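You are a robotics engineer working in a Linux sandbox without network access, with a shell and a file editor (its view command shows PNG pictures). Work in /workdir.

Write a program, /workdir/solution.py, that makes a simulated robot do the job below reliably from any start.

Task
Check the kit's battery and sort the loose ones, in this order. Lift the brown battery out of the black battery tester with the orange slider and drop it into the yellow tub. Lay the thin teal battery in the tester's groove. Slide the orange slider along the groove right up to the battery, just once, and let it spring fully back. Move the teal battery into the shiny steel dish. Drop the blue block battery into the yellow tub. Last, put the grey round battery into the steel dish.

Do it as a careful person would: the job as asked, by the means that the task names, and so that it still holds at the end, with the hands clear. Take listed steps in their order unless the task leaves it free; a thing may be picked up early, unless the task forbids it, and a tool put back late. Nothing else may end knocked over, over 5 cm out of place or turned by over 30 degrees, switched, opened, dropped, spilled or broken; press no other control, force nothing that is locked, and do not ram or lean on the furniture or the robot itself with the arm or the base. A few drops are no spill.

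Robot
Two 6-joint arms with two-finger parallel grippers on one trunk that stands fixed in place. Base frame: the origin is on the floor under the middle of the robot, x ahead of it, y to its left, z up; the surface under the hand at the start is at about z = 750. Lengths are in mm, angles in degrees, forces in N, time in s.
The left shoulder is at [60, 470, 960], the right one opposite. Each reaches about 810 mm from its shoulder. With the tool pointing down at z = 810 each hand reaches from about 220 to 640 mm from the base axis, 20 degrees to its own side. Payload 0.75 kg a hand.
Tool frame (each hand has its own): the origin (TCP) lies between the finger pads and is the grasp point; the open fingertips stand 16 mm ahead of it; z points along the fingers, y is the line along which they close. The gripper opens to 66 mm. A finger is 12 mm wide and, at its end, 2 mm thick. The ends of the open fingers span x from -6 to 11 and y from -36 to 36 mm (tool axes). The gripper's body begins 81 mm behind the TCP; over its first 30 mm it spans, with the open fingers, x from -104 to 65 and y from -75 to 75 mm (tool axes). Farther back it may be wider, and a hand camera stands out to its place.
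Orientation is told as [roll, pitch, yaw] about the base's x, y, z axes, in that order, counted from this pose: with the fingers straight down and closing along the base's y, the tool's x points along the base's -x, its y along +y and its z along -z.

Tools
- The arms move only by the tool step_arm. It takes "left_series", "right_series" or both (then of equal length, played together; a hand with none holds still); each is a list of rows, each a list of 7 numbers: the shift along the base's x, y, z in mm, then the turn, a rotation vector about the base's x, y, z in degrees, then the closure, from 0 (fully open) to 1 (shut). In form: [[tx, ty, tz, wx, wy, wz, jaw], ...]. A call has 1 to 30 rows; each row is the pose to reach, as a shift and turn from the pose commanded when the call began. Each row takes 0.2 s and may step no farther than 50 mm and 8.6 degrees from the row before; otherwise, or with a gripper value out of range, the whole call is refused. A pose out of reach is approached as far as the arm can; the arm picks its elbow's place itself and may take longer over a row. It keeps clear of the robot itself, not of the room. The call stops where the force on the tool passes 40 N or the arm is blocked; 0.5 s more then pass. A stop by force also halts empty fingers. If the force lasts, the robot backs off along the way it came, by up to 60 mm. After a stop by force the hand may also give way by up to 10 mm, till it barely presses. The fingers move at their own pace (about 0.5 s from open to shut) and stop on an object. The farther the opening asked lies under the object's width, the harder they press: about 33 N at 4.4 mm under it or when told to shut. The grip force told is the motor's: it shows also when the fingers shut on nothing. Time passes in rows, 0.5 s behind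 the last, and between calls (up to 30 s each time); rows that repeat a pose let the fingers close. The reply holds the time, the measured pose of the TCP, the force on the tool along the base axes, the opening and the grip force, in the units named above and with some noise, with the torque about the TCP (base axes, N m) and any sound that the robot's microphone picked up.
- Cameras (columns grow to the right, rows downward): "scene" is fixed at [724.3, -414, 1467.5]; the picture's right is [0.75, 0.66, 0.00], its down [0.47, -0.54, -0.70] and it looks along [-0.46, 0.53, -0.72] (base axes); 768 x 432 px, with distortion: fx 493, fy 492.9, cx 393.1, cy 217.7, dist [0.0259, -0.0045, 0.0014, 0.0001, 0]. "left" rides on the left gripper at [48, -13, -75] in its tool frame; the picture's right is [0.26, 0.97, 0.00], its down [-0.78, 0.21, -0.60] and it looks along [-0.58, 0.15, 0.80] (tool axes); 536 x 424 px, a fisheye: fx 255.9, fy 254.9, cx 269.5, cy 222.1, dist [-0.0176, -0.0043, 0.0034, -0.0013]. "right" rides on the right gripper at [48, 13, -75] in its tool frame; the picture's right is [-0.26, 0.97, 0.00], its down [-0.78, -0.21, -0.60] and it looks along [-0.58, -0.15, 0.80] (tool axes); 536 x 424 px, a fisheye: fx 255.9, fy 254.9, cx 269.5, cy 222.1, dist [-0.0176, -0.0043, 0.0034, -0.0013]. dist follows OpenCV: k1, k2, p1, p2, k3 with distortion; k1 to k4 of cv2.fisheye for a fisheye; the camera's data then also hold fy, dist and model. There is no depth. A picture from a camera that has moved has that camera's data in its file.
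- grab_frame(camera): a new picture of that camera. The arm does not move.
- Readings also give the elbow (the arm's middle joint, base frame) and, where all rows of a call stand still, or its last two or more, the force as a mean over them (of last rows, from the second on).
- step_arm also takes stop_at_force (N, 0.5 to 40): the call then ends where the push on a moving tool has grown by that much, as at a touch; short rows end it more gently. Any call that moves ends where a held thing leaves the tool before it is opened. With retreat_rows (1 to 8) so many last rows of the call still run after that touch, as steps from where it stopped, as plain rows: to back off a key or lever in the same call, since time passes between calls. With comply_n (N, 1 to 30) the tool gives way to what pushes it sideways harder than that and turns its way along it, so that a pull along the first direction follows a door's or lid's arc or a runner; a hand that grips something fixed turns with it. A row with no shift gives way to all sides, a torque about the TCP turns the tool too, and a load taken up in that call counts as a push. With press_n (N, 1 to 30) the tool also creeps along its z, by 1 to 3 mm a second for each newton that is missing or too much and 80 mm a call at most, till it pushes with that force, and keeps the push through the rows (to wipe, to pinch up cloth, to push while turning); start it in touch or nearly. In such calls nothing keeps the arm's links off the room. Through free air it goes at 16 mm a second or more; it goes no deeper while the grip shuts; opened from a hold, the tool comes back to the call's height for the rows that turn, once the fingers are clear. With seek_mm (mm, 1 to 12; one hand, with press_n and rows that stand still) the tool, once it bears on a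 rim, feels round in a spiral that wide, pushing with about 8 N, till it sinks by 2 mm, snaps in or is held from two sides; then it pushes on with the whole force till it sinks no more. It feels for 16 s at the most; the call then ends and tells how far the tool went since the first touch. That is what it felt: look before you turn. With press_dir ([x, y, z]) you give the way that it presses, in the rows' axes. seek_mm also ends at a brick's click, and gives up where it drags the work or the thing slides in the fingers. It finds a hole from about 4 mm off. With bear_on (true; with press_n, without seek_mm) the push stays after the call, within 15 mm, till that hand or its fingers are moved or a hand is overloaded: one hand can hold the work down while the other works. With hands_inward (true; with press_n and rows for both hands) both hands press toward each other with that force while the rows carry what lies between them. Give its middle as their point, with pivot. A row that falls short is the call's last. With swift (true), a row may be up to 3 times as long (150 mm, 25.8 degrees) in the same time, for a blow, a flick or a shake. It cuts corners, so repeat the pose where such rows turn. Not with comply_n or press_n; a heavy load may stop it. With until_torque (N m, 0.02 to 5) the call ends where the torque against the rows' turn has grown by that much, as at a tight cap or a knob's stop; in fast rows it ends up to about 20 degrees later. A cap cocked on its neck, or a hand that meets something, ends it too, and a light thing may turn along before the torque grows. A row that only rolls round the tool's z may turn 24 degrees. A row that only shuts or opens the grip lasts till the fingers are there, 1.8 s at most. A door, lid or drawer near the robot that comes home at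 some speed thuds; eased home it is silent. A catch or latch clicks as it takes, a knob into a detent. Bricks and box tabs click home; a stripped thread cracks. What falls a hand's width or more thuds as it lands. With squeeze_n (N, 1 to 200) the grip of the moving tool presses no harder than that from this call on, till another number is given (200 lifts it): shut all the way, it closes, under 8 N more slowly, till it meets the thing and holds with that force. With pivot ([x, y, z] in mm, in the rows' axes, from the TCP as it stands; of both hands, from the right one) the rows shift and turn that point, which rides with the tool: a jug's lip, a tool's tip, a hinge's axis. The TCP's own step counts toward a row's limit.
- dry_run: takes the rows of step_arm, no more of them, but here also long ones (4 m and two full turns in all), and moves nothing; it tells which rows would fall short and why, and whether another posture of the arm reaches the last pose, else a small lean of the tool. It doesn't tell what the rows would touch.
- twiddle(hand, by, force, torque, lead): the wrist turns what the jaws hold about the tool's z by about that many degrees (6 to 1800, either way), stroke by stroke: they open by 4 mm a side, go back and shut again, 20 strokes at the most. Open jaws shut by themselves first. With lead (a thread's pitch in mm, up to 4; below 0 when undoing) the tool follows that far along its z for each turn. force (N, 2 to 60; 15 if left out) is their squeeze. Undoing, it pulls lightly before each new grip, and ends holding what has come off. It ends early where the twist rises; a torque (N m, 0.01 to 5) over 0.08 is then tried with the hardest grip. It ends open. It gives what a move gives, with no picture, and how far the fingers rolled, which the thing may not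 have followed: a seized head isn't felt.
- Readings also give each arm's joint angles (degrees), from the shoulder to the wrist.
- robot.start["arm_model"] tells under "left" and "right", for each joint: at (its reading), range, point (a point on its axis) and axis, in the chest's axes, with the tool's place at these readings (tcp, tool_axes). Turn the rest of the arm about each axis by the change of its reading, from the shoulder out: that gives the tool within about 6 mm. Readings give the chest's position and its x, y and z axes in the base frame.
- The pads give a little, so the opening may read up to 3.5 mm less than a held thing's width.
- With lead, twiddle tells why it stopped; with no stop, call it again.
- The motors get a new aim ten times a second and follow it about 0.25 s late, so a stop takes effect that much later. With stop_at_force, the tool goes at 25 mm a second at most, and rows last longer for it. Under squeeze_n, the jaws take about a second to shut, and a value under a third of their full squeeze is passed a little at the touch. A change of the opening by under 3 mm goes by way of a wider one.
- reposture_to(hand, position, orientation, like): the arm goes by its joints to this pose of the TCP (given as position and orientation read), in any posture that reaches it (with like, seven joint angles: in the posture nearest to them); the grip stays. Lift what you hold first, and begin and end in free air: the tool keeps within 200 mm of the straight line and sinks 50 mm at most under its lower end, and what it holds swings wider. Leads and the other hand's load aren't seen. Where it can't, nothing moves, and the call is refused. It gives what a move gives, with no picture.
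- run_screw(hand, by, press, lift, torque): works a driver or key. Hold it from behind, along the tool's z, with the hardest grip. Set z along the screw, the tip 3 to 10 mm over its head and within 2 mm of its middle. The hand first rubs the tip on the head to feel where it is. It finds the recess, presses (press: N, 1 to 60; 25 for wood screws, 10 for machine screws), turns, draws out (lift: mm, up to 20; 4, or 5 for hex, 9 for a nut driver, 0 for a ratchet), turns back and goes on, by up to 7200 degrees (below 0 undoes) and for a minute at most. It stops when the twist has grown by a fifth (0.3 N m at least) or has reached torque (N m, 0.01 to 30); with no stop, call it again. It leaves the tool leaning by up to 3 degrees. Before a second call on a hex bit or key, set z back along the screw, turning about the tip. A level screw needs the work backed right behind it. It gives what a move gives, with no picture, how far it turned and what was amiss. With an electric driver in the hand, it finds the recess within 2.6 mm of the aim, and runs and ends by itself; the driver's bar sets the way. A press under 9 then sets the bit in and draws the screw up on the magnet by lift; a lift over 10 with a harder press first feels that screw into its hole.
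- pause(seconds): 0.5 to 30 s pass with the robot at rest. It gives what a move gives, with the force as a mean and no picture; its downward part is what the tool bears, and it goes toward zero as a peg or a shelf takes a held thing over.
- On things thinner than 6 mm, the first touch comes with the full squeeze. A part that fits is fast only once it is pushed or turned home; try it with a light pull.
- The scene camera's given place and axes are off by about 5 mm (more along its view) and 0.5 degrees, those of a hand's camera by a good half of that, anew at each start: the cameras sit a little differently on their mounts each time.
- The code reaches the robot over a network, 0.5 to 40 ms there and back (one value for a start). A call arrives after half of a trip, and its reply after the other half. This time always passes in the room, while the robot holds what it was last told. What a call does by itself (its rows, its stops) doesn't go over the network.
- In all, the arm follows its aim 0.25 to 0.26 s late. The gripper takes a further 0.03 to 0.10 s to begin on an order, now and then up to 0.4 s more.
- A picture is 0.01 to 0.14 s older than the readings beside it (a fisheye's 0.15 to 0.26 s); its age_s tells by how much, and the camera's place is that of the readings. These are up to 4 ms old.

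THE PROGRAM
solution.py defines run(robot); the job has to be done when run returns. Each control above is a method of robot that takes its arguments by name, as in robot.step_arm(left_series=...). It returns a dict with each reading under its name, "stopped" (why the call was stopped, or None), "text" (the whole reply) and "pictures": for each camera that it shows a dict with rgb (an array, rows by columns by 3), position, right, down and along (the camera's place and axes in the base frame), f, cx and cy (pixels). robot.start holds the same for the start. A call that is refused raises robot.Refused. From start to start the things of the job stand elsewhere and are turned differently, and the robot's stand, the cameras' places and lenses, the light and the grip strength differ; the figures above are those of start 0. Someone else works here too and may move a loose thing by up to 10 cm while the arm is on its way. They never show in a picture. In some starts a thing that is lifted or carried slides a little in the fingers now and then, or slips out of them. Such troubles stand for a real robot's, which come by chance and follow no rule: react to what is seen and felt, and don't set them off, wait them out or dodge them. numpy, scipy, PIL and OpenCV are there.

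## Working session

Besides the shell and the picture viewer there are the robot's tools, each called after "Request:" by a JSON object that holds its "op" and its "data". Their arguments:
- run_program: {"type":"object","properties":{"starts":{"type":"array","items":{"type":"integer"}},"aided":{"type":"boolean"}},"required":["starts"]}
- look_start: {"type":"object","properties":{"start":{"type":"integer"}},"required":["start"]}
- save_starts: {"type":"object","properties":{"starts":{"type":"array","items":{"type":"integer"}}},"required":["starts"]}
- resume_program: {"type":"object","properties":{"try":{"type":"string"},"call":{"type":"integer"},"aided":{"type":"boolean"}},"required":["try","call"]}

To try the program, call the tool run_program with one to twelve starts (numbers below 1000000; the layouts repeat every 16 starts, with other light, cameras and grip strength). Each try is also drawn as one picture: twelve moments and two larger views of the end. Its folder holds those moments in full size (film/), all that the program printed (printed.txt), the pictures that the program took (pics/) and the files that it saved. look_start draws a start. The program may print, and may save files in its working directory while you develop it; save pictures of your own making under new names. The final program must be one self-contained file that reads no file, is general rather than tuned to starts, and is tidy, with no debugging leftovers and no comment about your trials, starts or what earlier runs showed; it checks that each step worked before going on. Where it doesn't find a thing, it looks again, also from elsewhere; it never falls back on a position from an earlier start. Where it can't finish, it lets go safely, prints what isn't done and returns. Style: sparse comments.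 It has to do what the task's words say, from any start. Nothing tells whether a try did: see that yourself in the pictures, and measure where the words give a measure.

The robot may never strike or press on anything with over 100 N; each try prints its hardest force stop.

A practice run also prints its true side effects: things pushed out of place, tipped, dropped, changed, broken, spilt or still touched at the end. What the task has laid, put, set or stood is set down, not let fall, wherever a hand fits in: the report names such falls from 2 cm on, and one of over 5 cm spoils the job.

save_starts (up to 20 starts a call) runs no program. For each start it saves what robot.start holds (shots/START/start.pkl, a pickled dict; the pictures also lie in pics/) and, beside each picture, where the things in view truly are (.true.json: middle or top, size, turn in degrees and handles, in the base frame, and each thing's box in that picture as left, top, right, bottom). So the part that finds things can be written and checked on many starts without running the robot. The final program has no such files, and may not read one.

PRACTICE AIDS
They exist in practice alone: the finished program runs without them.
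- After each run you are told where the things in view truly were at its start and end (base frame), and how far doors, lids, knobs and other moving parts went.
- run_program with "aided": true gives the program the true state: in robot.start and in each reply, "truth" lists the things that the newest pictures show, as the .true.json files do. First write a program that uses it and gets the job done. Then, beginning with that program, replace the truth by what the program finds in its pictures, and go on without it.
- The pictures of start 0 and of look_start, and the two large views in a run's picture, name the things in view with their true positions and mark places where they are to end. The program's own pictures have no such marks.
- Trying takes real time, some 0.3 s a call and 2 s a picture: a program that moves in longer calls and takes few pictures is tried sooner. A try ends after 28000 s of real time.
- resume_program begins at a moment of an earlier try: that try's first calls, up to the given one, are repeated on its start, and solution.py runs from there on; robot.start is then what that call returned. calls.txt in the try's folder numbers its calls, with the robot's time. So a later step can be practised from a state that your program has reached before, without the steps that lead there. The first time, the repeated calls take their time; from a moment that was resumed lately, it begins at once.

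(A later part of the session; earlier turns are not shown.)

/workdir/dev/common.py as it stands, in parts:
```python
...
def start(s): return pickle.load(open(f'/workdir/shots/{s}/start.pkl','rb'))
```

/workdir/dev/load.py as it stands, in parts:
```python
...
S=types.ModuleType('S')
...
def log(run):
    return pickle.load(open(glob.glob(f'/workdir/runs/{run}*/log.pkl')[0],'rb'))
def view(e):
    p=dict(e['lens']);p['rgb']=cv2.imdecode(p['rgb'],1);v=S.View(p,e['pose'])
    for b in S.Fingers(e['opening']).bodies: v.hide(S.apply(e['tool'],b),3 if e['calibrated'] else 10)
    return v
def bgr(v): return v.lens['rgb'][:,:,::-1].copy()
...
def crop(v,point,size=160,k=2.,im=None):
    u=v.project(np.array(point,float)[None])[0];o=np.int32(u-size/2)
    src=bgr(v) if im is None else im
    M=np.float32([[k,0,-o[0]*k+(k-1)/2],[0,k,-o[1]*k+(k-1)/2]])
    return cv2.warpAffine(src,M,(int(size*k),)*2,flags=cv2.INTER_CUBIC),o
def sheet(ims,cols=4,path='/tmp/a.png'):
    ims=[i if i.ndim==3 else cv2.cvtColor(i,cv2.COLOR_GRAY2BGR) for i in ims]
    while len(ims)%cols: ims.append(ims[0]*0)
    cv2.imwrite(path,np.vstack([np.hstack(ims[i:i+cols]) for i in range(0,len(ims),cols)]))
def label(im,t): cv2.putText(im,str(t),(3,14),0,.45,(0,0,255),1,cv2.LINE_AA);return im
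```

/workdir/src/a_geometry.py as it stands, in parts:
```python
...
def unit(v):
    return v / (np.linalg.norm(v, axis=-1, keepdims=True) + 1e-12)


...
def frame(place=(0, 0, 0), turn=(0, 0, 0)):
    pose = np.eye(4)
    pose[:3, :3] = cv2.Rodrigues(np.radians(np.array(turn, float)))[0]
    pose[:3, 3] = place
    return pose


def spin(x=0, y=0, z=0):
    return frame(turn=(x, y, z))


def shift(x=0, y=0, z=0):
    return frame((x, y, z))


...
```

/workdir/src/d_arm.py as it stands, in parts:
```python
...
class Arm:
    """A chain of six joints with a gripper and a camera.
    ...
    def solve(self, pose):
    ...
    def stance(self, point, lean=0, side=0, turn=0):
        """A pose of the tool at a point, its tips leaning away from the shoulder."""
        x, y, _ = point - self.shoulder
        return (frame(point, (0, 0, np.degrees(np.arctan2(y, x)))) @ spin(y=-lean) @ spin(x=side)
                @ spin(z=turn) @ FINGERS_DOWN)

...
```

```bash
cd /workdir && grep -v check_load runs/009_start0/trace.txt | cut -c1-220 | sed -n '32,140p'; echo; grep -v check_load runs/009_start46/trace.txt | cut -c1-200 | tail -32
```

```text
 116.0 #57      plan_pick brown battery = (right <[371.   62.  786.8] [90.  0. 20.]>)  [0.3s]
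 116.0 #57      hover brown battery = <[371.   62.  786.8] [90.  0. 20.]>  [0.7s]
 120.4 #61      close_in brown battery = <[371.   62.  786.8] [90.  0. 20.]>  [0.1s]
 125.1 #64      touch_down <[371.   62.  786.8] [90.  0. 20.]> = -4.61 [ 1.1  0.4 -4.6 -0.5 -0.1 -0.1] [0.0s]
 126.4 #65      shut 19.1
 131.2 #68   < pick = False  
 131.2 #68   > pick brown battery tub
 131.2 #68      plan_pick brown battery = (right <[371.   62.  786.8] [90.  0. 20.]>)  [0.3s]
 132.8 #70      track tester = True <[372.1  65.8 764.1] [90.  0. -0.]>0.65 err [ 0.1 -1.2  0.1] 0 [0.1s]
 132.8 #70      plan_pick brown battery = (right <[372.   64.  786.8] [90.  0. 20.]>)  [0.3s]
 132.8 #70      hover brown battery = <[372.   64.  786.8] [90.  0. 20.]>  [0.7s]
 137.1 #74      close_in brown battery = <[372.   64.  786.8] [90.  0. 20.]>  [0.1s]
 141.6 #77      touch_down <[372.   64.  786.8] [90.  0. 20.]> = -4.34 [ 1.7  2.1 -4.3 -0.3 -0.3 -0.1] [0.0s]
 142.9 #78      shut 19.1
 147.7 #81   < pick = False  
 147.7 #81   > pick brown battery tub
 147.7 #81      plan_pick brown battery = (right <[372.   64.  786.8] [90.  0. 20.]>)  [0.3s]
 149.3 #83      track tester = True <[374.4  69.1 764. ] [90.  0. -0.]>0.65 err [-0.6 -0.9 -0. ] 0 [0.1s]
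 149.3 #83      plan_pick brown battery = (right <[375.   68.  786.8] [90.  0. 20.]>)  [0.3s]
 149.3 #83      hover brown battery = <[375.   68.  786.8] [90.  0. 20.]>  [0.7s]
 153.6 #87      close_in brown battery = <[375.   68.  786.8] [90.  0. 20.]>  [0.1s]
 157.1 #89      touch_down <[375.   68.  786.8] [90.  0. 20.]> = 0.93 [ 1.5  1.   0.9  0.1 -0.2  0. ] [0.0s]
 158.4 #90      shut 12.6
 162.0 #92   < pick = True  
 162.0 #92   > put brown battery tub
 165.1 #95      hover tub = <[ 344.9 -125.8  818.2] [80.  0. -0.]>  [0.2s]
 172.1 #100  < put = True  
 172.1 #100  > is_done brown battery tub
 172.1 #100  < is_done = True  
 172.1 #100 < bring = None  
 172.1 #100 > bring teal battery tester
 172.1 #100  > find teal battery
 182.1 #104  < find = None  
 182.1 #104  > pick teal battery tester
 182.1 #104     plan_pick teal battery = (left <[547.3 118.8 768.6] [-91.  -7. -10.]>)  [0.3s]
 185.4 #106     plan_pick teal battery = (left <[547.3 118.8 768.6] [-91.  -7. -10.]>)  [0.3s]
 185.4 #106     hover teal battery = <[547.3 118.8 768.6] [-91.  -7. -10.]>  [0.6s]
 192.9 #113     close_in teal battery = <[547.3 118.8 768.6] [-91.  -7. -10.]>  [0.1s]
 196.5 #115     touch_down <[547.3 118.8 768.6] [-91.  -7. -10.]> = 0.93 [ 0.7 -0.8  0.9 -0.   0.1  0.1] [0.0s]
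 197.8 #116     shut 9.1
 201.6 #118  < pick = True  
 201.6 #118  > put teal battery tester
 204.2 #121     track tester = True <[377.6  72.5 763.7] [90.  0. -0.]>0.65 err [-0.4 -0.5 -0.3] 0 [0.1s]
 204.2 #121     hover tester = <[376.8  67.4 790. ] [-90.  -0. -11.]>  [0.2s]
 207.0 #124     track tester = True <[378.1  71.8 763.8] [90.  0. -0.]>0.65 err [ 0.1 -1.2 -0.2] 0 [0.1s]
 207.0 #124     close_in tester = <[377.4  66.7 790.1] [-90.  -0. -11.]>  [0.1s]
 211.8 #127     touch_down <[377.4  66.7 790.1] [-90.  -0. -11.]> = -3.65 [ 1.5 -1.6 -3.6 -0.3  0.4  0.3] [0.0s]
 218.0 #132  < put = True  
 218.0 #132  > is_done teal battery tester
 218.0 #132     track tester = True <[378.7  70.3 763.6] [90.  0. -0.]>0.65 err [-0.3 -0.7 -0.4] -0 [0.1s]
 218.0 #132  < is_done = True  
 218.0 #132 < bring = None  
 218.0 #132 > push_slider
 218.0 #132    plan_push = (left <[378.6  17.  787.2] [-90.   0.  -0.]>)  [0.0s]
 219.6 #134    track tester = True <[379.8  69.9 764.6] [90.  0. -0.]>0.65 err [ 0.8 -1.1  0.6] -0 [0.0s]
 219.6 #134    plan_push = (left <[379.7  16.6 788.2] [-90.   0.  -0.]>)  [0.0s]
 219.6 #134    hover tester = <[379.7  16.6 788.2] [-90.   0.  -0.]>  [0.1s]
 221.2 #135    shut 0.0
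 223.7 #138    track tester = True <[379.4  69.6 763.8] [90.  0. -0.]>0.65 err [ 0.4 -1.4 -0.2] -0 [0.1s]
 223.7 #138    close_in tester = <[379.3  16.2 787.4] [-90.   0.  -0.]>  [0.1s]
 228.1 #142  push 6 [ 0.1  4.7 -1.6 -0.2  0.   0.3] [15.3, -23.4, -6.3] [(0.3, [379.0, 38.0, 773.0]), (None, [369.0, 69.0, 764.0])]
 229.4 #144  push 10 [ 0.1 10.4  0.6  0.1 -0.1  0.3] [14.5, -22.7, -6.1] [(3.9, [379.0, 43.0, 773.0]), (None, [369.0, 71.0, 764.0])]
 230.6 #146  push 14 [ 0.2 13.8  0.5 -0.  -0.1 -0.1] [14.2, -22.1, -5.7] [(6.5, [379.0, 46.0, 773.0]), (None, [369.0, 71.0, 764.0])]
 231.9 #148  push 18 [ 0.3 17.5  0.1 -0.3  0.3 -0.1] [12.7, -19.8, -7.4] [(5.7, [379.0, 50.0, 773.0]), (None, [368.0, 76.0, 764.0])]
 233.3 #150  push 22 [ 0.2 23.5  0.2  0.3 -0.3  0.2] [14.0, -20.2, -5.7] [(5.9, [379.0, 56.0, 773.0]), (None, [368.0, 82.0, 764.0])]
 234.4 #152  push 26 [-1.4 24.6  0.4 -0.1  0.1  0.1] [13.8, -21.3, -5.8] [(5.3, [379.0, 57.0, 773.0]), (None, [368.0, 83.0, 764.0])]
 241.5 #157 < push_slider = None  
 241.5 #157 > bring teal battery dish
 241.5 #157  > pick teal battery dish
 241.5 #157     plan_pick teal battery = (right <[378.   66.3 786.8] [90.  0. 20.]>)  [1.7s]
 253.8 #161     track tester = True <[378.3  84.2 764.7] [93.  0. -0.]>0.65 err [ 0.3 -0.8  0.7] -0 [0.1s]
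 253.8 #161     plan_pick teal battery = (right <[375.9  80.6 788.1] [95. -6. 20.]>)  [1.2s]
 256.2 #162     hover teal battery = <[375.9  80.6 788.1] [95. -6. 20.]>  [3.1s]
 260.4 #166     close_in teal battery = <[375.9  80.6 788.1] [95. -6. 20.]>  [0.1s]
 264.0 #168     touch_down <[375.9  80.6 788.1] [95. -6. 20.]> = 0.98 [ 0.9  1.1  1.   0.2 -0.2  0.2] [0.0s]
 265.3 #169     shut 8.5
 268.9 #171  < pick = True  
 268.9 #171  > put teal battery dish
 271.7 #174     hover dish = <[490.3 -87.8 778.7] [70. -6. 16.]>  [0.4s]
 274.9 #177     close_in dish = <[490.3 -87.8 778.7] [70. -6. 16.]>  [0.1s]
 279.7 #180     touch_down <[490.3 -87.8 778.7] [70. -6. 16.]> = -4.39 [ 1.   1.4 -4.4 -0.7  0.1  0.1] [0.0s]
 285.9 #185  < put = True  
 285.9 #185  > is_done teal battery dish
 285.9 #185  < is_done = True  
 285.9 #185 < bring = None  
 285.9 #185 > bring block battery tub
 285.9 #185  > pick block battery tub
 285.9 #185     plan_pick block battery = (left <[306.6 169.7 782. ] [-7.  0. -0.]>)  [0.3s]
 293.7 #188     plan_pick block battery = (left <[306.6 169.7 782. ] [-7.  0. -0.]>)  [0.4s]
 293.7 #188     hover block battery = <[306.6 169.7 782. ] [-7.  0. -0.]>  [0.8s]
 297.8 #192     close_in block battery = <[306.6 169.7 782. ] [-7.  0. -0.]>  [0.1s]
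 301.1 #194     shut 16.4
 304.7 #196  < pick = True  
 304.7 #196  > put block battery tub
 308.3 #199     hover tub = <[ 344.  -128.   824.1] [-68. -12. -28.]>  [0.1s]
 314.2 #204  < put = True  
 314.2 #204  > is_done block battery tub
 314.2 #204  < is_done = True  
 314.2 #204 < bring = None  
 314.2 #204 > bring grey battery dish
 314.2 #204  > find grey battery
 319.8 #207  < find = None  
 319.8 #207  > pick grey battery dish
 319.8 #207     plan_pick grey battery = (left <[374.  315.8 767.8] [-90.   0. -28.]>)  [1.0s]
 326.0 #209     plan_pick grey battery = (left <[374.  310.8 767.8] [-90.   0. -28.]>)  [1.0s]
 326.0 #209     hover grey battery = <[374.  310.8 767.8] [-90.   0. -28.]>  [2.1s]
 331.5 #213     close_in grey battery = <[374.  310.8 767.8] [-90.   0. -28.]>  [0.0s]
 334.9 #215     touch_down <[374.  310.8 767.8] [-90.   0. -28.]> = 0.48 [-0.2  0.3  0.5 -0.4  0.2 -0.2] [0.0s]
 336.2 #216     shut 12.9

 105.8 #50      hover tub = <[343.9 -77.8 814.3] [-64.  -9. -18.]>  [0.2s]
 112.3 #55   < put = True  
 112.3 #55   > is_done brown battery tub
 112.3 #55   < is_done = True  
 112.3 #55  < bring = None  
 112.3 #55  > bring teal battery tester
 112.3 #55   > find teal battery
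 116.2 #57   < find = None  
 116.2 #57   > pick teal battery tester
 116.2 #57      plan_pick teal battery = (left <[547.5 171.4 767.6] [-90.  -7.  -0.]>)  [0.3s]
 119.7 #59      plan_pick teal battery = (left <[549.  163.5 767.3] [-90.   0. -10.]>)  [0.3s]
 121.4 #60      hover teal battery = <[549.  163.5 767.3] [-90.   0. -10.]>  [0.7s]
 125.8 #64      close_in teal battery = <[549.  163.5 767.3] [-90.   0. -10.]>  [0.1s]
 129.3 #66      touch_down <[549.  163.5 767.3] [-90.   0. -10.]> = 1.64 [ 1.1 -0.2  1.6 -0.3  0.3  0.2] [0.0s]
 130.6 #67      shut 9.2
 134.5 #69   < pick = True  
 134.5 #69   > put teal battery tester
 137.4 #72      track tester = True <[375.7 108.5 763.5] [92.  0. -0.]>0.53 err [-0.3 -0.5 -0.5] -0 [0.1s]
 137.4 #72      hover tester = <[375.7 100.7 787.1] [-88.  -0.  -8.]>  [0.2s]
 140.2 #75      track tester = True <[376.4 107.8 764.3] [92.  0. -0.]>0.53 err [ 0.4 -1.2  0.3] -0 [0.1s]
 140.2 #75      close_in tester = <[376.4  99.9 787.9] [-88.  -0.  -8.]>  [0.1s]
 143.8 #77      touch_down <[376.4  99.9 787.9] [-88.  -0.  -8.]> = -1.48 [ 1.8 -0.9 -1.5 -0.2  0.1 -0.1] [0.0s]
 149.2 #80    STOPPED stopped in row 5 (left hand): the held thing left the tool; the commanded pose is now the measured one [-5.2, 4.8, -0.8]
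 150.6 #81    TEXT heard: thud
 150.6 #82   < put = True  
 150.6 #82   > is_done teal battery tester
 150.6 #82      track tester = False  [0.1s]
 150.6 #82   < is_done = False  
 150.6 #82   > pick teal battery tester
 150.6 #82  > withdraw
 155.3 #83  < withdraw = None  
 155.3 #83  end
```

View /workdir/runs/009_start0/film.png

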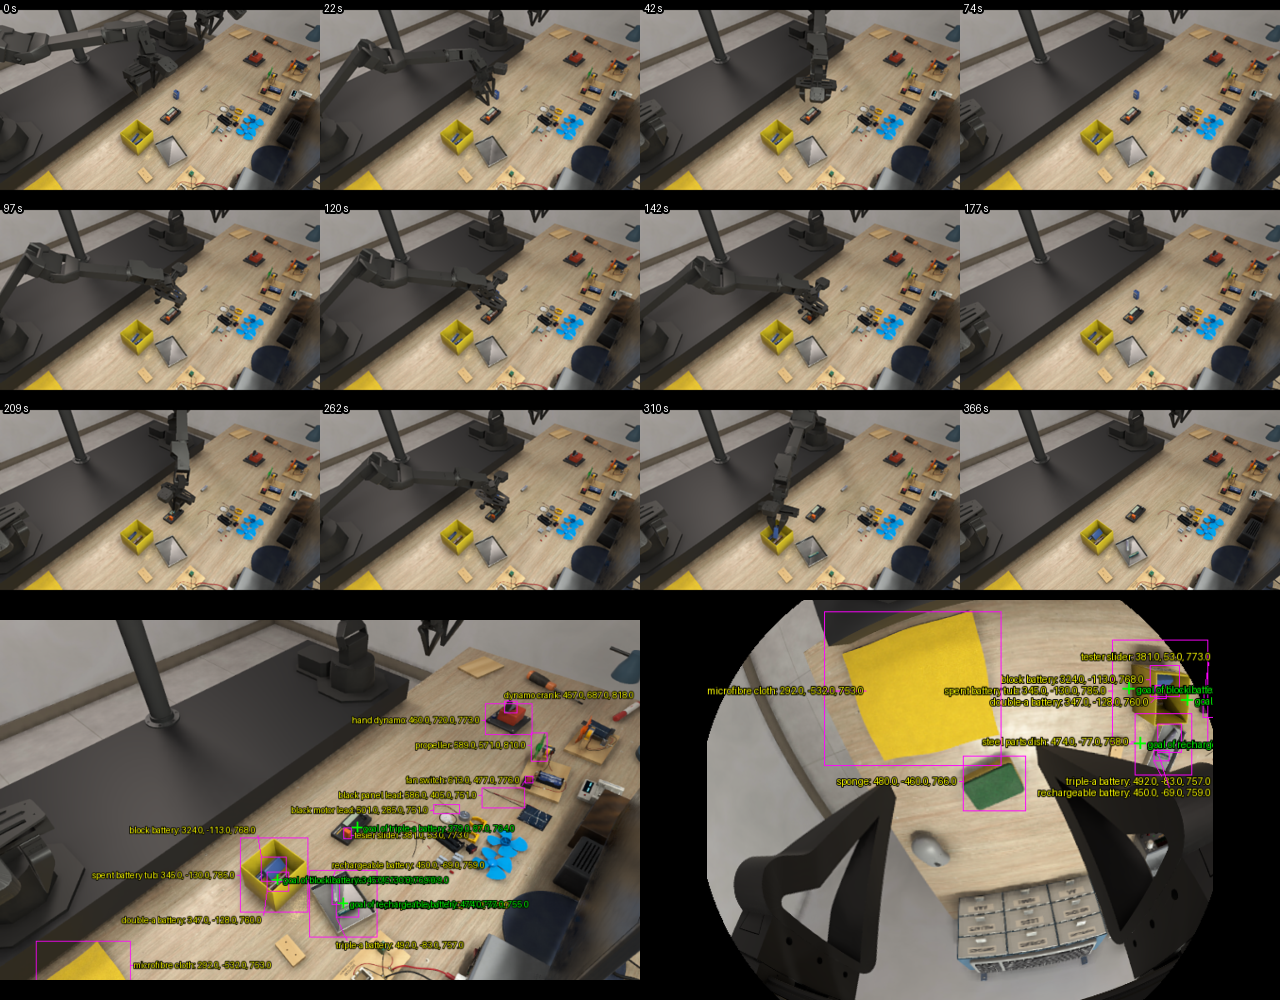

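```bash
cd /workdir && cat > /tmp/v.py <<'E'
import sys; sys.path.insert(0,'/workdir/dev')
from load import *
ims=[]
for run,ns in (('009_start0',(121,124,132,138,146,161,166)),('009_start46',(72,75,82))):
    L=log(run)
    for e in L['views']:
        if e['n'] in ns:
            v=view(e); T=e['things']['tester'][1]
            im,o=crop(v,T[:3,3],200,2.)
            im=(255*(im/255.)**0.6).astype(np.uint8)
            ims.append(label(im,f"{run} {e['n']}"))
sheet(ims,4)
E
python3 /tmp/v.py; cat runs/009_start46/calls.txt | tail -12 | cut -c1-200
```

```text
72 137.4 s grab_frame
73 138.9 s step_arm
74 140.2 s step_arm
75 140.2 s grab_frame
76 141.7 s step_arm
77 143.8 s step_arm
78 145.1 s step_arm
79 147.1 s step_arm
80 149.2 s step_arm
81 150.6 s step_arm
82 150.6 s grab_frame
83 155.3 s step_arm
```

View /tmp/a.png

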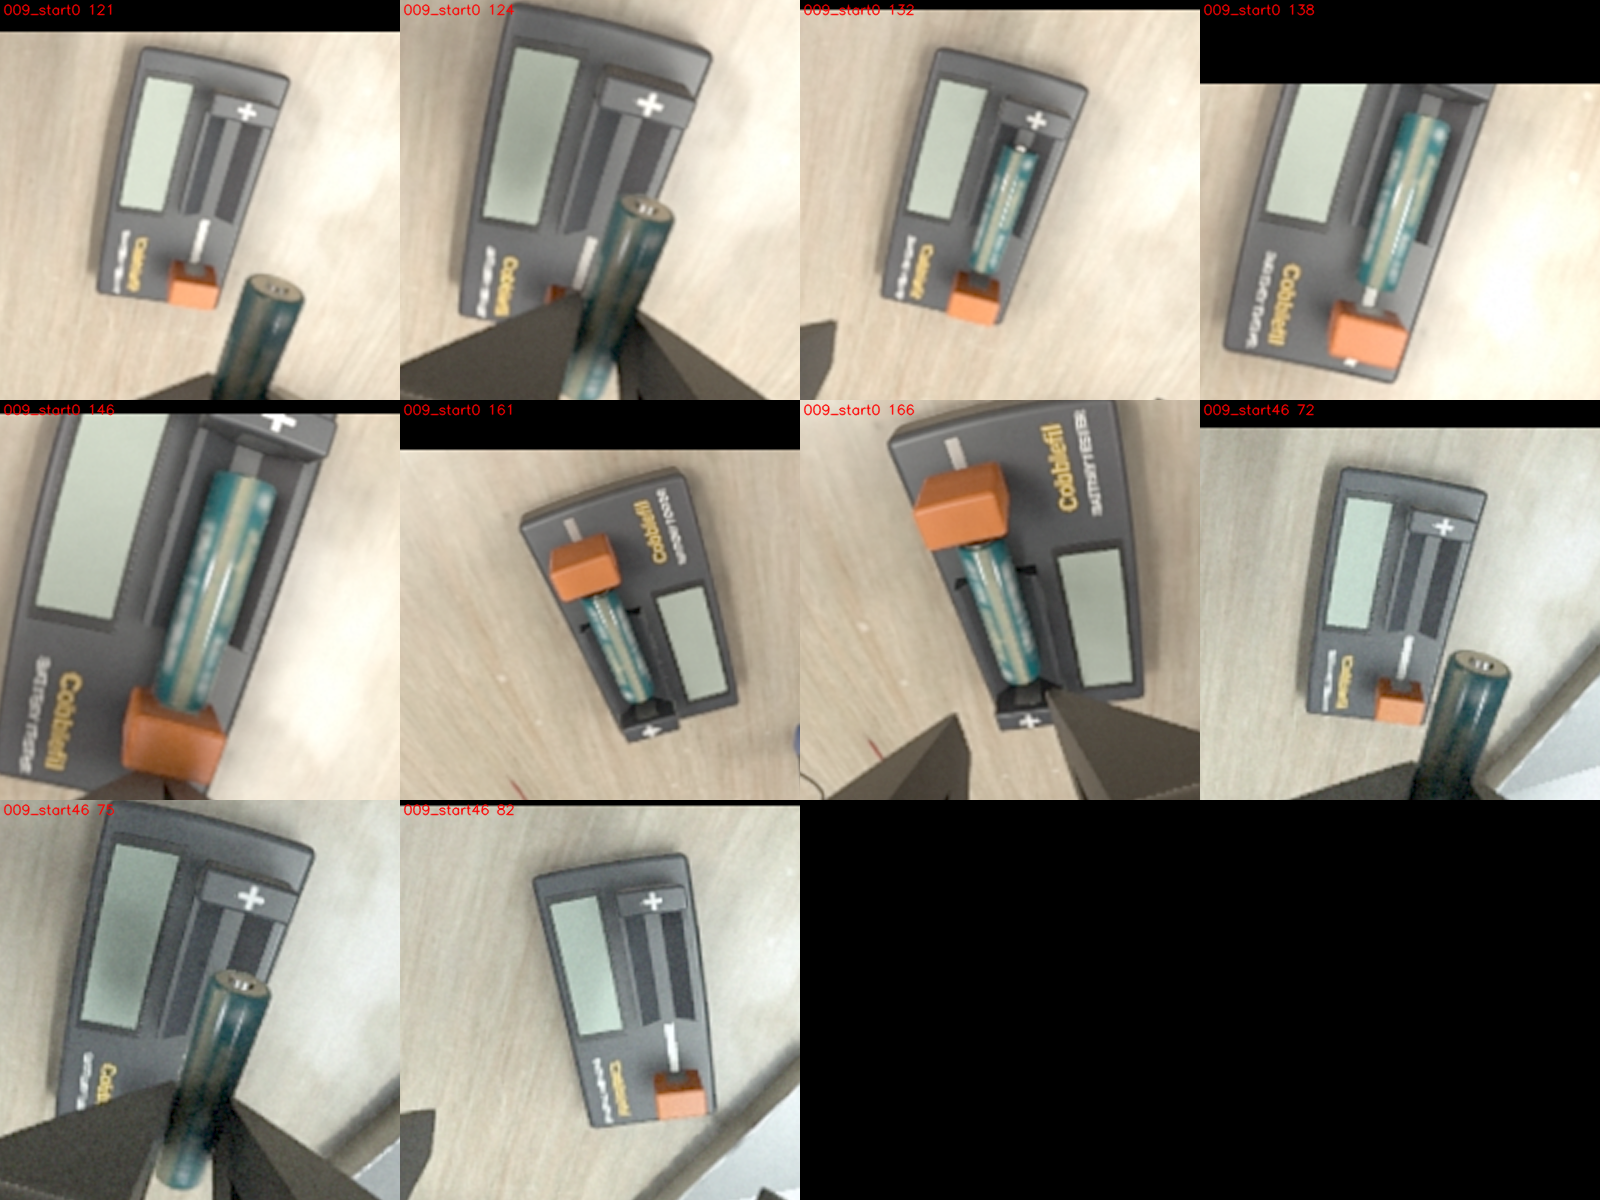

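View /workdir/runs/009_start46/film.png

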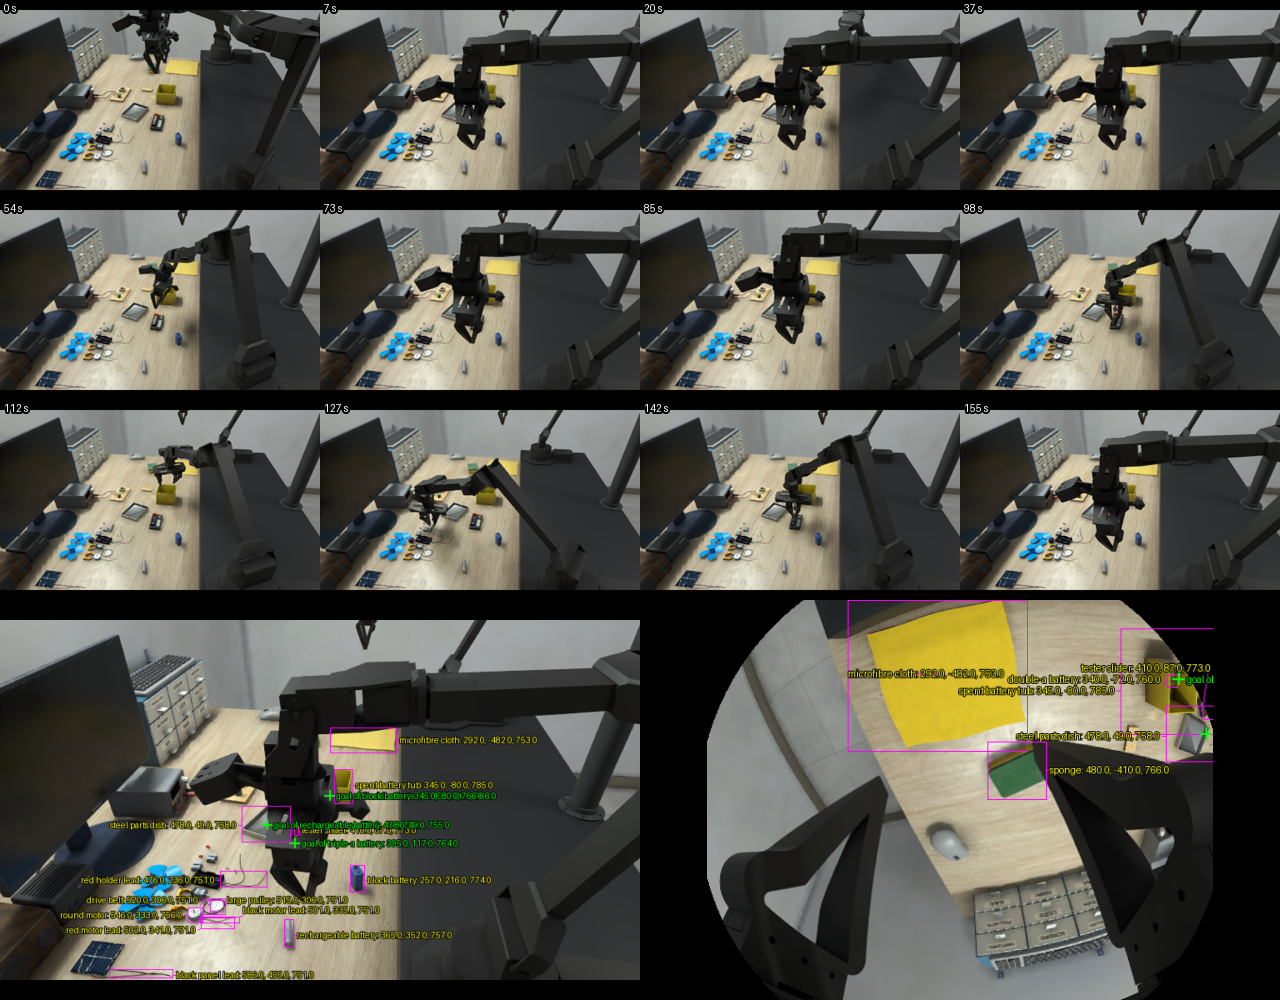

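```bash
cd /workdir && cat dev/moves.py; python3 dev/moves.py 009_start46 73 83; ls runs/009_start46/pics | tail -4; python3 - <<'E'
import sys; sys.path.insert(0,'/workdir/dev')
from load import *
L=log('009_start46')
e=L['views'][-1]; print(e['opening']); 
for t in e['truth']: print(t['name'],t.get('centre'),t.get('yaw'),t.get('tilt'))
cv2.imwrite('/tmp/a.png',cv2.resize((255*(bgr(view(e))/255.)**.6).astype(np.uint8),None,fx=1.5,fy=1.5))
E
```

```text
from load import *
import sys
L=log(sys.argv[1]);a,b=map(int,sys.argv[2:4])
np.set_printoptions(precision=1,suppress=True,linewidth=200)
for n,side,a0,want,got,lead,d,k,F in L['moves']:
    if a<=n<=b: print(n,side[0],k,'q',got.round().astype(int),'dq',want-a0,'err',got-want,'mm',d[:3],'F',np.round(F).astype(int))
73 l 3 q [-49  40  81  -1  49  43] dq [ 0.9  5.  -1.3 -2.4 -1.3 -0. ] err [-0.4 -0.2  0.6  0.3 -0.7 -0.9] mm [-2.7 -0.9 -1.2] F [-10  11   3]
74 l 3 q [-48  44  80  -4  50  46] dq [ 1.   3.5 -1.6 -2.2  0.4  2.5] err [ 0.2 -0.2  0.2 -0.4  0.3  0.5] mm [-0.9  1.7  0.2] F [-13  14   2]
76 l 3 q [-48  46  79  -5  50  47] dq [ 0.3  3.  -1.6 -1.  -0.1  0.7] err [-0.  -0.3  0.4  0.2  0.2 -0.1] mm [-1.6  2.2 -0. ] F [-13  13   2]
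77 l 7 q [-47  49  77  -6  50  49] dq [ 0.5  3.1 -1.7 -1.6 -0.   1.4] err [ 0.1 -0.2 -0.1 -0.  -0.1  0.2] mm [ 1.8 -0.9  2.5] F [-13  14   8]
79 l 6 q [-47  47  76  -6  53  48] dq [-0.  -2.8 -0.6  0.3  3.3 -0.5] err [ 0.1  0.3 -0.3 -0.3 -0.5  0.4] mm [ 1.6 -2.  -1.4] F [  3  -4 -10]
80 l 4 q [-47  42  73  -5  61  47] dq [ 0.  -5.1 -2.5  0.6  7.6 -1.1] err [ 0.1 -0.1 -0.1  0.3  0.6 -0.3] mm [0.8 2.1 1.3] F [-5  5 -1]
83 l 15 q [  0 -10 106   1  86   4] dq [ 47.1 -51.8  32.    5.9  25.7 -43.5] err [ 0.2 -0.2  0.6 -0.  -0.2  0.1] mm [-1.9  0.7 -2.1] F [14  0  5]
093_left.json
093_left.png
102_left.json
102_left.png
65.8
spent battery tub [345.0, -80.0, 785.0] -90.0 0
triple-a battery [131.0, -31.0, 145.0] -169.0 37
tester groove None -63.0 None
tester slider [410.0, 87.0, 773.0] None None
steel parts dish [478.0, 49.0, 758.0] 71.0 0
block battery [257.0, 216.0, 774.0] -58.0 0
rechargeable battery [365.0, 352.0, 757.0] -76.0 0
battery tester [387.0, 111.0, 764.0] -63.0 0
red holder lead [476.0, 236.0, 751.0] None None
black holder lead [505.0, 214.0, 751.0] None None
sleeve offcut [510.0, 211.0, 751.0] 125.0 0
sleeve offcut [530.0, 204.0, 751.0] 155.0 0
connector lever seven [566.0, 180.0, 761.0] None None
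connector lever five [567.0, 190.0, 761.0] None None
connector lever eight [576.0, 179.0, 761.0] None None
wire connector [571.0, 185.0, 756.0] -93.0 0
```

View /tmp/a.png

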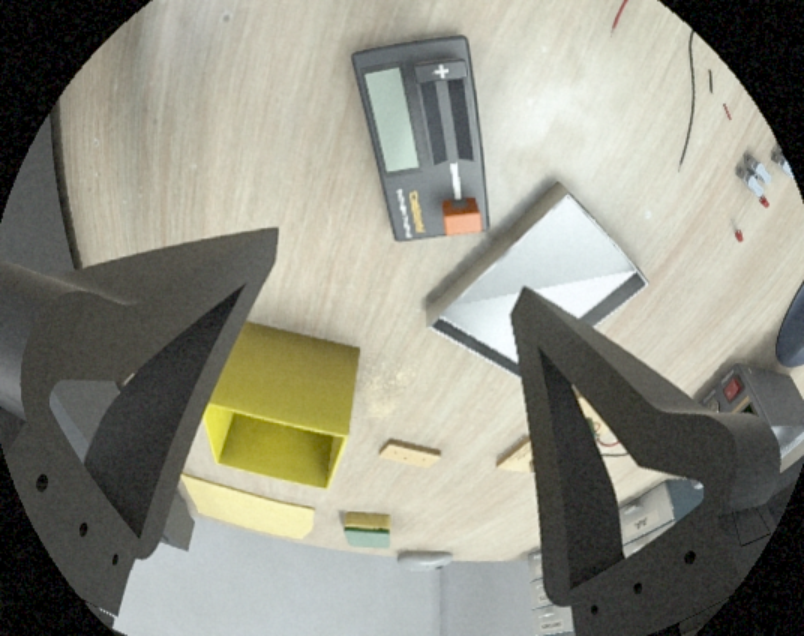

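```bash
cd /workdir && cat > solution.py <<'E'
import cv2
def run(robot):
    def show(r,t): print(t,r['left_position'],r['left_gripper_width'],r['left_grip_force'],r['left_ft_force'],r.get('stopped'))
    def pic(n):
        r=robot.grab_frame(camera='left'); cv2.imwrite(n+'.png',r['pictures']['left']['rgb'][:,:,::-1])
        print([(t['name'],t.get('centre'),t.get('yaw'),t.get('tilt')) for t in r['truth'] if t['name'] in('battery tester','triple-a battery','tester slider')])
    show(robot.start,'start'); pic('p0')
    c=1-18.5/66
    show(robot.step_arm(left_series=[[0,0,0,0,0,0,c]]*3),'open'); pic('p1')
    show(robot.step_arm(left_series=[[0,0,z,0,0,0,c] for z in (5,10,15,20,25,25)]),'up'); pic('p2')
E
```

```text
(no output)
```

Request:
{"op": "resume_program", "data": {"try": "009_start46", "call": 77, "aided": true}}

```text
start 46: the program ran to its end; ended at 147 s after 5 calls; force stops 0; side effects: tester is still touched; picture: runs/010_start46/film.png
truly, at the start (base frame, mm): double-a battery middle [370.0, 111.0, 771.0], turned -90.0 degrees; spent battery tub middle [345.0, -80.0, 785.0], turned -90.0 degrees; triple-a battery middle [549.0, 174.0, 755.0], turned -90.0 degrees; tester groove top [370.0, 111.0, 764.0], turned -90.0 degrees; tester slider middle [370.0, 78.0, 773.0], slid to -0.0 (shut 0.0, open 14.0); steel parts dish middle [478.0, 49.0, 758.0], turned 71.0 degrees; block battery middle [257.0, 216.0, 774.0], turned -58.0 degrees; rechargeable battery middle [365.0, 352.0, 757.0], turned -76.0 degrees; double-a battery middle [325.0, -80.0, 760.0], turned -82.0 degrees; triple-a battery middle [368.0, -74.0, 758.0], turned -86.0 degrees; triple-a battery middle [348.0, -83.0, 758.0], turned -99.0 degrees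; battery tester middle [360.0, 110.0, 764.0], turned -90.0 degrees; drilled plywood offcut middle [465.0, -162.0, 754.0], turned -8.0 degrees; test jig middle [595.0, -95.0, 764.0], turned -94.0 degrees; sprung jaw middle [601.0, -124.0, 767.0], slid to -0.0 (shut 0.0, open 3.0); black test lead middle [655.0, -67.0, 776.0]
truly, at the end (base frame, mm): double-a battery middle [340.0, -72.0, 760.0], turned -96.0 degrees; spent battery tub middle [345.0, -80.0, 785.0], turned -90.0 degrees; triple-a battery middle [372.0, 113.0, 772.0], turned -88.0 degrees; tester groove top [372.0, 113.0, 767.0], turned -88.0 degrees; tester slider middle [374.0, 79.0, 775.0], slid to -0.0 (shut 0.0, open 14.0); steel parts dish middle [478.0, 49.0, 758.0], turned 71.0 degrees; block battery middle [257.0, 216.0, 774.0], turned -58.0 degrees; rechargeable battery middle [365.0, 352.0, 757.0], turned -76.0 degrees; battery tester middle [362.0, 111.0, 767.0], turned -88.0 degrees; red holder lead middle [476.0, 236.0, 751.0]; black holder lead middle [505.0, 214.0, 751.0]; triple-a battery middle [369.0, -74.0, 758.0], turned -86.0 degrees; double-a battery middle [314.0, -82.0, 760.0], turned -83.0 degrees; wire connector middle [571.0, 185.0, 756.0], turned -93.0 degrees; led middle [590.0, 147.0, 753.0], turned -114.0 degrees; battery holder middle [556.0, 245.0, 757.0], turned -98.0 degrees
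truly, parts that move: tester slider slides from 0 (shut) to 14 (open) mm: -0 at the start, -0 to -0 on the way, -0 at the end; sprung jaw slides from 0 (shut) to 3 (open) mm: -0 at the start, -0 to -0 on the way, -0 at the end; dynamo crank turns from 0 (shut) to 360 (open) degrees: 0 at the start, 0 to 0 on the way, 0 at the end; supply voltage dial turns from 0 (shut) to 150 (open) degrees: 0 at the start, 0 to 0 on the way, 0 at the end; black binding post turns from 0 (shut) to 360 (open) degrees: 0 at the start, 0 to 0 on the way, 0 at the end
start [378.6, 100.9, 784.4] 9.2 32.8 [-12.3, 13.1, 7.2] None
[('triple-a battery', [377.0, 108.0, 773.0], -88.0, 8), ('tester slider', [378.0, 74.0, 773.0], None, None), ('battery tester', [367.0, 106.0, 764.0], -88.0, 0), ('triple-a battery', [369.0, -74.0, 758.0], -86.0, 6), ('triple-a battery', [353.0, -84.0, 758.0], -103.0, 18)]
open [379.5, 100.2, 784.2] 19.8 5.6 [-7.9, 9.2, 6.0] None
[('triple-a battery', [378.0, 108.0, 769.0], -88.0, 6), ('tester slider', [379.0, 74.0, 773.0], None, None), ('battery tester', [368.0, 106.0, 764.0], -88.0, 0), ('triple-a battery', [369.0, -74.0, 758.0], -86.0, 6), ('triple-a battery', [353.0, -84.0, 758.0], -103.0, 18)]
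up [374.3, 105.6, 786.2] 19.8 5.9 [-3.8, 3.5, -9.1] None
[('triple-a battery', [372.0, 113.0, 772.0], -88.0, 7), ('tester slider', [374.0, 79.0, 775.0], None, None), ('battery tester', [362.0, 111.0, 767.0], -88.0, 2), ('triple-a battery', [369.0, -74.0, 758.0], -86.0, 6), ('triple-a battery', [353.0, -84.0, 758.0], -103.0, 18)]
```

```bash
cd /workdir && python3 - <<'E'
import sys; sys.path.insert(0,'/workdir/dev')
from load import *
ims=[]
for s in range(16):
    st=start(s); p=st['pictures']['scene']
    print(s,np.round(p['position']),np.round(p['along'],2),round(p['f']),np.round(st['chest position']),np.round(st['left_position']),np.round(st['right_position']))
    ims.append(label(cv2.resize(p['rgb'][:,:,::-1],(384,216),interpolation=cv2.INTER_AREA),s))
sheet(ims,4)
E
```

```text
0 [ 724. -414. 1468.] [-0.46  0.53 -0.72] 493 [ -0.   0. 960.] [ 373.  251. 1078.] [ 346.  -70. 1005.]
1 [-171.  383. 1476.] [ 0.59 -0.49 -0.65] 587 [ -0.  -0. 960.] [ 317.  159. 1040.] [ 286.  -48. 1050.]
2 [ 893.  423. 1473.] [-0.69 -0.33 -0.65] 484 [ -0.   0. 960.] [ 392.  381. 1094.] [ 352.  -30. 1003.]
3 [ 844.  228. 1617.] [-0.6  -0.17 -0.78] 480 [ -0.  -0. 960.] [ 316.  160. 1067.] [ 349.  -57. 1004.]
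4 [ 716. -528. 1411.] [-0.48  0.61 -0.63] 519 [ -0.  -0. 960.] [ 262.  125. 1099.] [ 337. -108. 1006.]
5 [ 819. -666. 1698.] [-0.39  0.58 -0.71] 587 [ -0.  -0. 960.] [ 315.  162. 1039.] [ 343.  -87. 1005.]
6 [ 566. -601. 1347.] [-0.37  0.74 -0.56] 587 [ -0.  -0. 960.] [ 344.  238. 1056.] [ 333. -120. 1028.]
7 [ 804. -408. 1416.] [-0.58  0.45 -0.68] 496 [  0.  -0. 960.] [ 343.  240. 1031.] [ 344.  -83. 1026.]
8 [ 794.  560. 1547.] [-0.46 -0.55 -0.7 ] 489 [ -0.   0. 960.] [ 376.  359. 1044.] [ 348.  -58. 1005.]
9 [ 895.  230. 1484.] [-0.65 -0.21 -0.73] 563 [  0.   0. 960.] [ 345.  238. 1051.] [ 274.  -92. 1066.]
10 [ 838. -428. 1358.] [-0.65  0.5  -0.58] 523 [ -0.   0. 960.] [ 325.  264. 1098.] [ 287.  -41. 1038.]
11 [ 833.  497. 1542.] [-0.56 -0.47 -0.68] 499 [ -0.   0. 960.] [ 429.  376. 1074.] [ 287.  -41. 1074.]
12 [ 909. -286. 1395.] [-0.71  0.31 -0.63] 503 [  0.  -0. 960.] [ 370.  196. 1006.] [ 264. -121. 1099.]
13 [ 916. -288. 1357.] [-0.72  0.38 -0.58] 532 [ -0.  -0. 960.] [ 343.  240. 1051.] [ 289.  -28. 1060.]
14 [-204.  400. 1510.] [ 0.61 -0.41 -0.68] 587 [  0.  -0. 960.] [ 357.  331. 1078.] [ 289.  -23. 1046.]
15 [-171.  367. 1485.] [ 0.59 -0.45 -0.67] 587 [  0.  -0. 960.] [ 319.  272. 1079.] [ 352.  -38. 1025.]
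```

View /tmp/a.png

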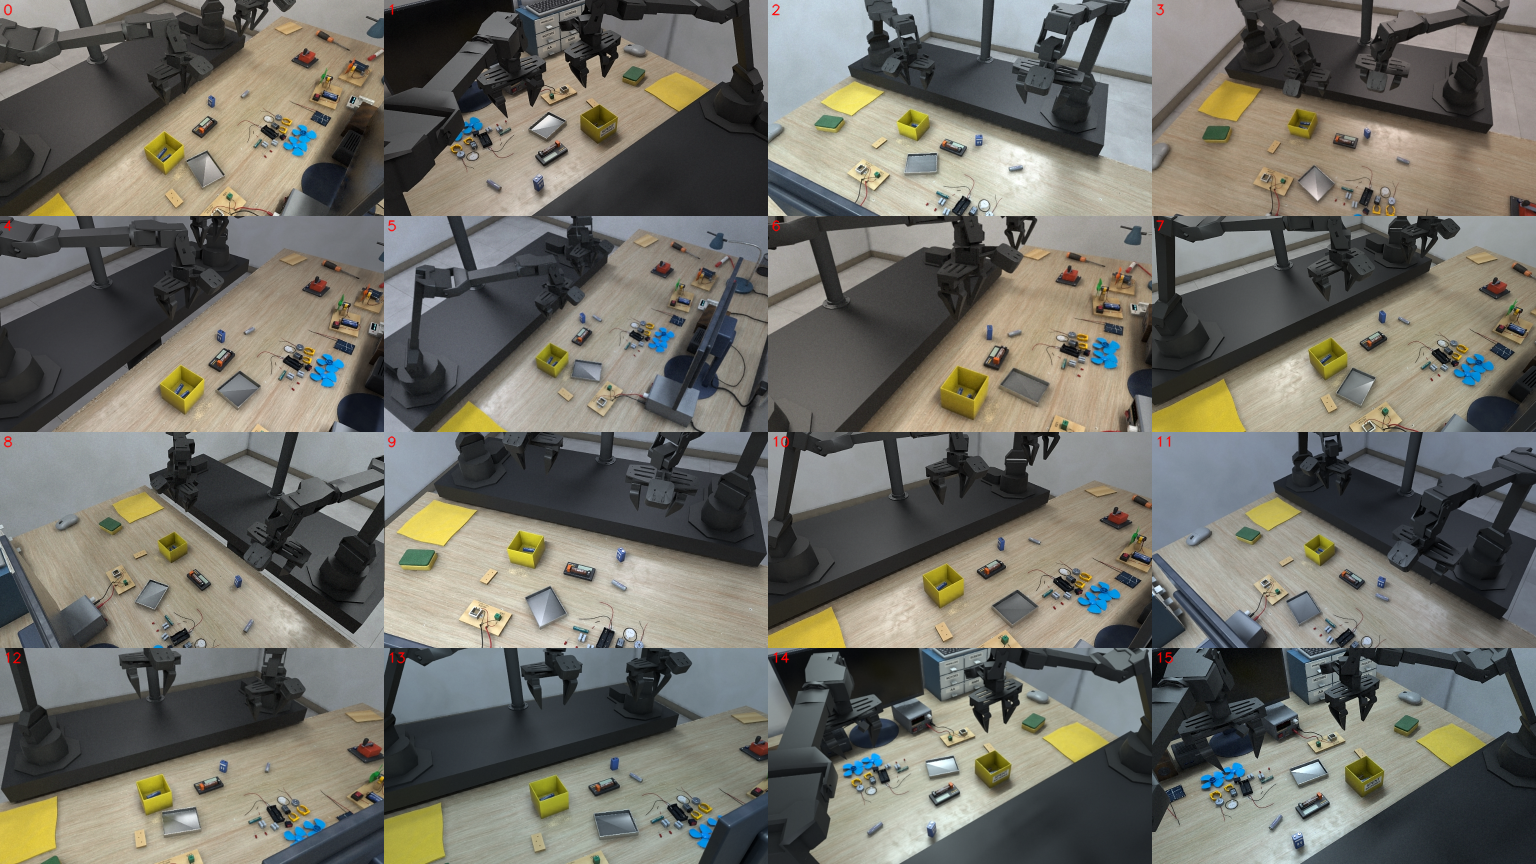

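```bash
cd /workdir && python3 - <<'E'
import sys; sys.path.insert(0,'/workdir/dev')
from load import *
class R: pass
cams=[start(s)['pictures']['scene']['position'] for s in range(56)]
print(np.round(np.array(cams)[16:]).astype(int).tolist())
r=R(); r.start=start(0)
x,y=np.meshgrid(np.arange(230,620,20.),np.arange(-220,400,20.)); P=np.c_[x.ravel(),y.ravel(),np.full(x.size,755.)]
for swing in (0,30,50,70,90):
  for rad,h in ((240,70),(200,120)):
    occ=[]
    for c in cams:
        c=np.array(c); hid=np.zeros(len(P),bool)
        for side,s in (('left',1),('right',-1)):
            a=S.Arm(r,side); p=a.shoulder+(rad*np.cos(np.radians(swing)),s*rad*np.sin(np.radians(swing)),h)
            q=a.solve(a.stance(p)); el=S.frame(a.shoulder)@S.spin(z=q[0])@S.spin(y=q[1])@S.shift(z=a.links[0]); w=p+(0,0,a.links[2])
            pts=np.vstack([np.linspace(a.shoulder-(0,0,150),a.shoulder,4),np.linspace(a.shoulder,el[:3,3],8),np.linspace(el[:3,3],w,8),np.linspace(w,p+(0,0,20),8)]); rr=np.r_[[45]*20,[70]*8]
            d=S.unit(P-c); v=pts-c; t=d@v.T; dist=np.sqrt(np.maximum((v*v).sum(1)-t*t,0)); hid|=(dist<rr).any(1)
        occ.append(hid.mean())
    print(swing,rad,h,np.round(q),np.round(np.sort(occ)[::-1][:12],2))
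E
```

```text
[[823, 480, 1466], [852, -194, 1500], [701, -243, 1598], [840, 112, 1636], [813, 459, 1407], [789, 457, 1387], [734, -371, 1487], [721, 777, 1731], [874, -54, 1627], [912, 235, 1488], [908, -580, 1734], [867, -320, 1468], [821, 120, 1568], [870, -179, 1485], [-319, 432, 1878], [830, -213, 1501], [789, -299, 1510], [799, -440, 1369], [920, -201, 1437], [923, -656, 1697], [636, -565, 1419], [767, -816, 1566], [892, 257, 1474], [910, -222, 1432], [781, -512, 1364], [833, -321, 1464], [650, -507, 1437], [870, -223, 1522], [915, -190, 1442], [916, -256, 1391], [220, 816, 1368], [880, 391, 1436], [797, -381, 1436], [838, 16, 1562], [721, 707, 1370], [702, 637, 1468], [586, -604, 1394], [656, -332, 1560], [750, -242, 1551], [880, 439, 1357]]
0 240 70 [  0. -11. 107.   0.  84.   0.] [0.68 0.   0.   0.   0.   0.   0.   0.   0.   0.   0.   0.  ]
0 200 120 [  0. -19. 103.   0.  96.   0.] [0.49 0.   0.   0.   0.   0.   0.   0.   0.   0.   0.   0.  ]
30 240 70 [-30. -11. 107.   0.  84.   0.] [0.91 0.01 0.   0.   0.   0.   0.   0.   0.   0.   0.   0.  ]
30 200 120 [-30. -19. 103.   0.  96.   0.] [0.65 0.05 0.01 0.01 0.   0.   0.   0.   0.   0.   0.   0.  ]
50 240 70 [-50. -11. 107.   0.  84.   0.] [0.71 0.04 0.03 0.01 0.   0.   0.   0.   0.   0.   0.   0.  ]
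50 200 120 [-50. -19. 103.   0.  96.  -0.] [0.38 0.16 0.12 0.07 0.05 0.   0.   0.   0.   0.   0.   0.  ]
70 240 70 [-70. -11. 107.   0.  84.  -0.] [0.07 0.04 0.04 0.01 0.   0.   0.   0.   0.   0.   0.   0.  ]
70 200 120 [-70. -19. 103.   0.  96.   0.] [0.23 0.21 0.16 0.09 0.   0.   0.   0.   0.   0.   0.   0.  ]
90 240 70 [-90. -11. 107.   0.  84.   0.] [0.07 0.05 0.04 0.01 0.   0.   0.   0.   0.   0.   0.   0.  ]
90 200 120 [-90. -19. 103.   0.  96.  -0.] [0.21 0.19 0.15 0.11 0.   0.   0.   0.   0.   0.   0.   0.  ]
```

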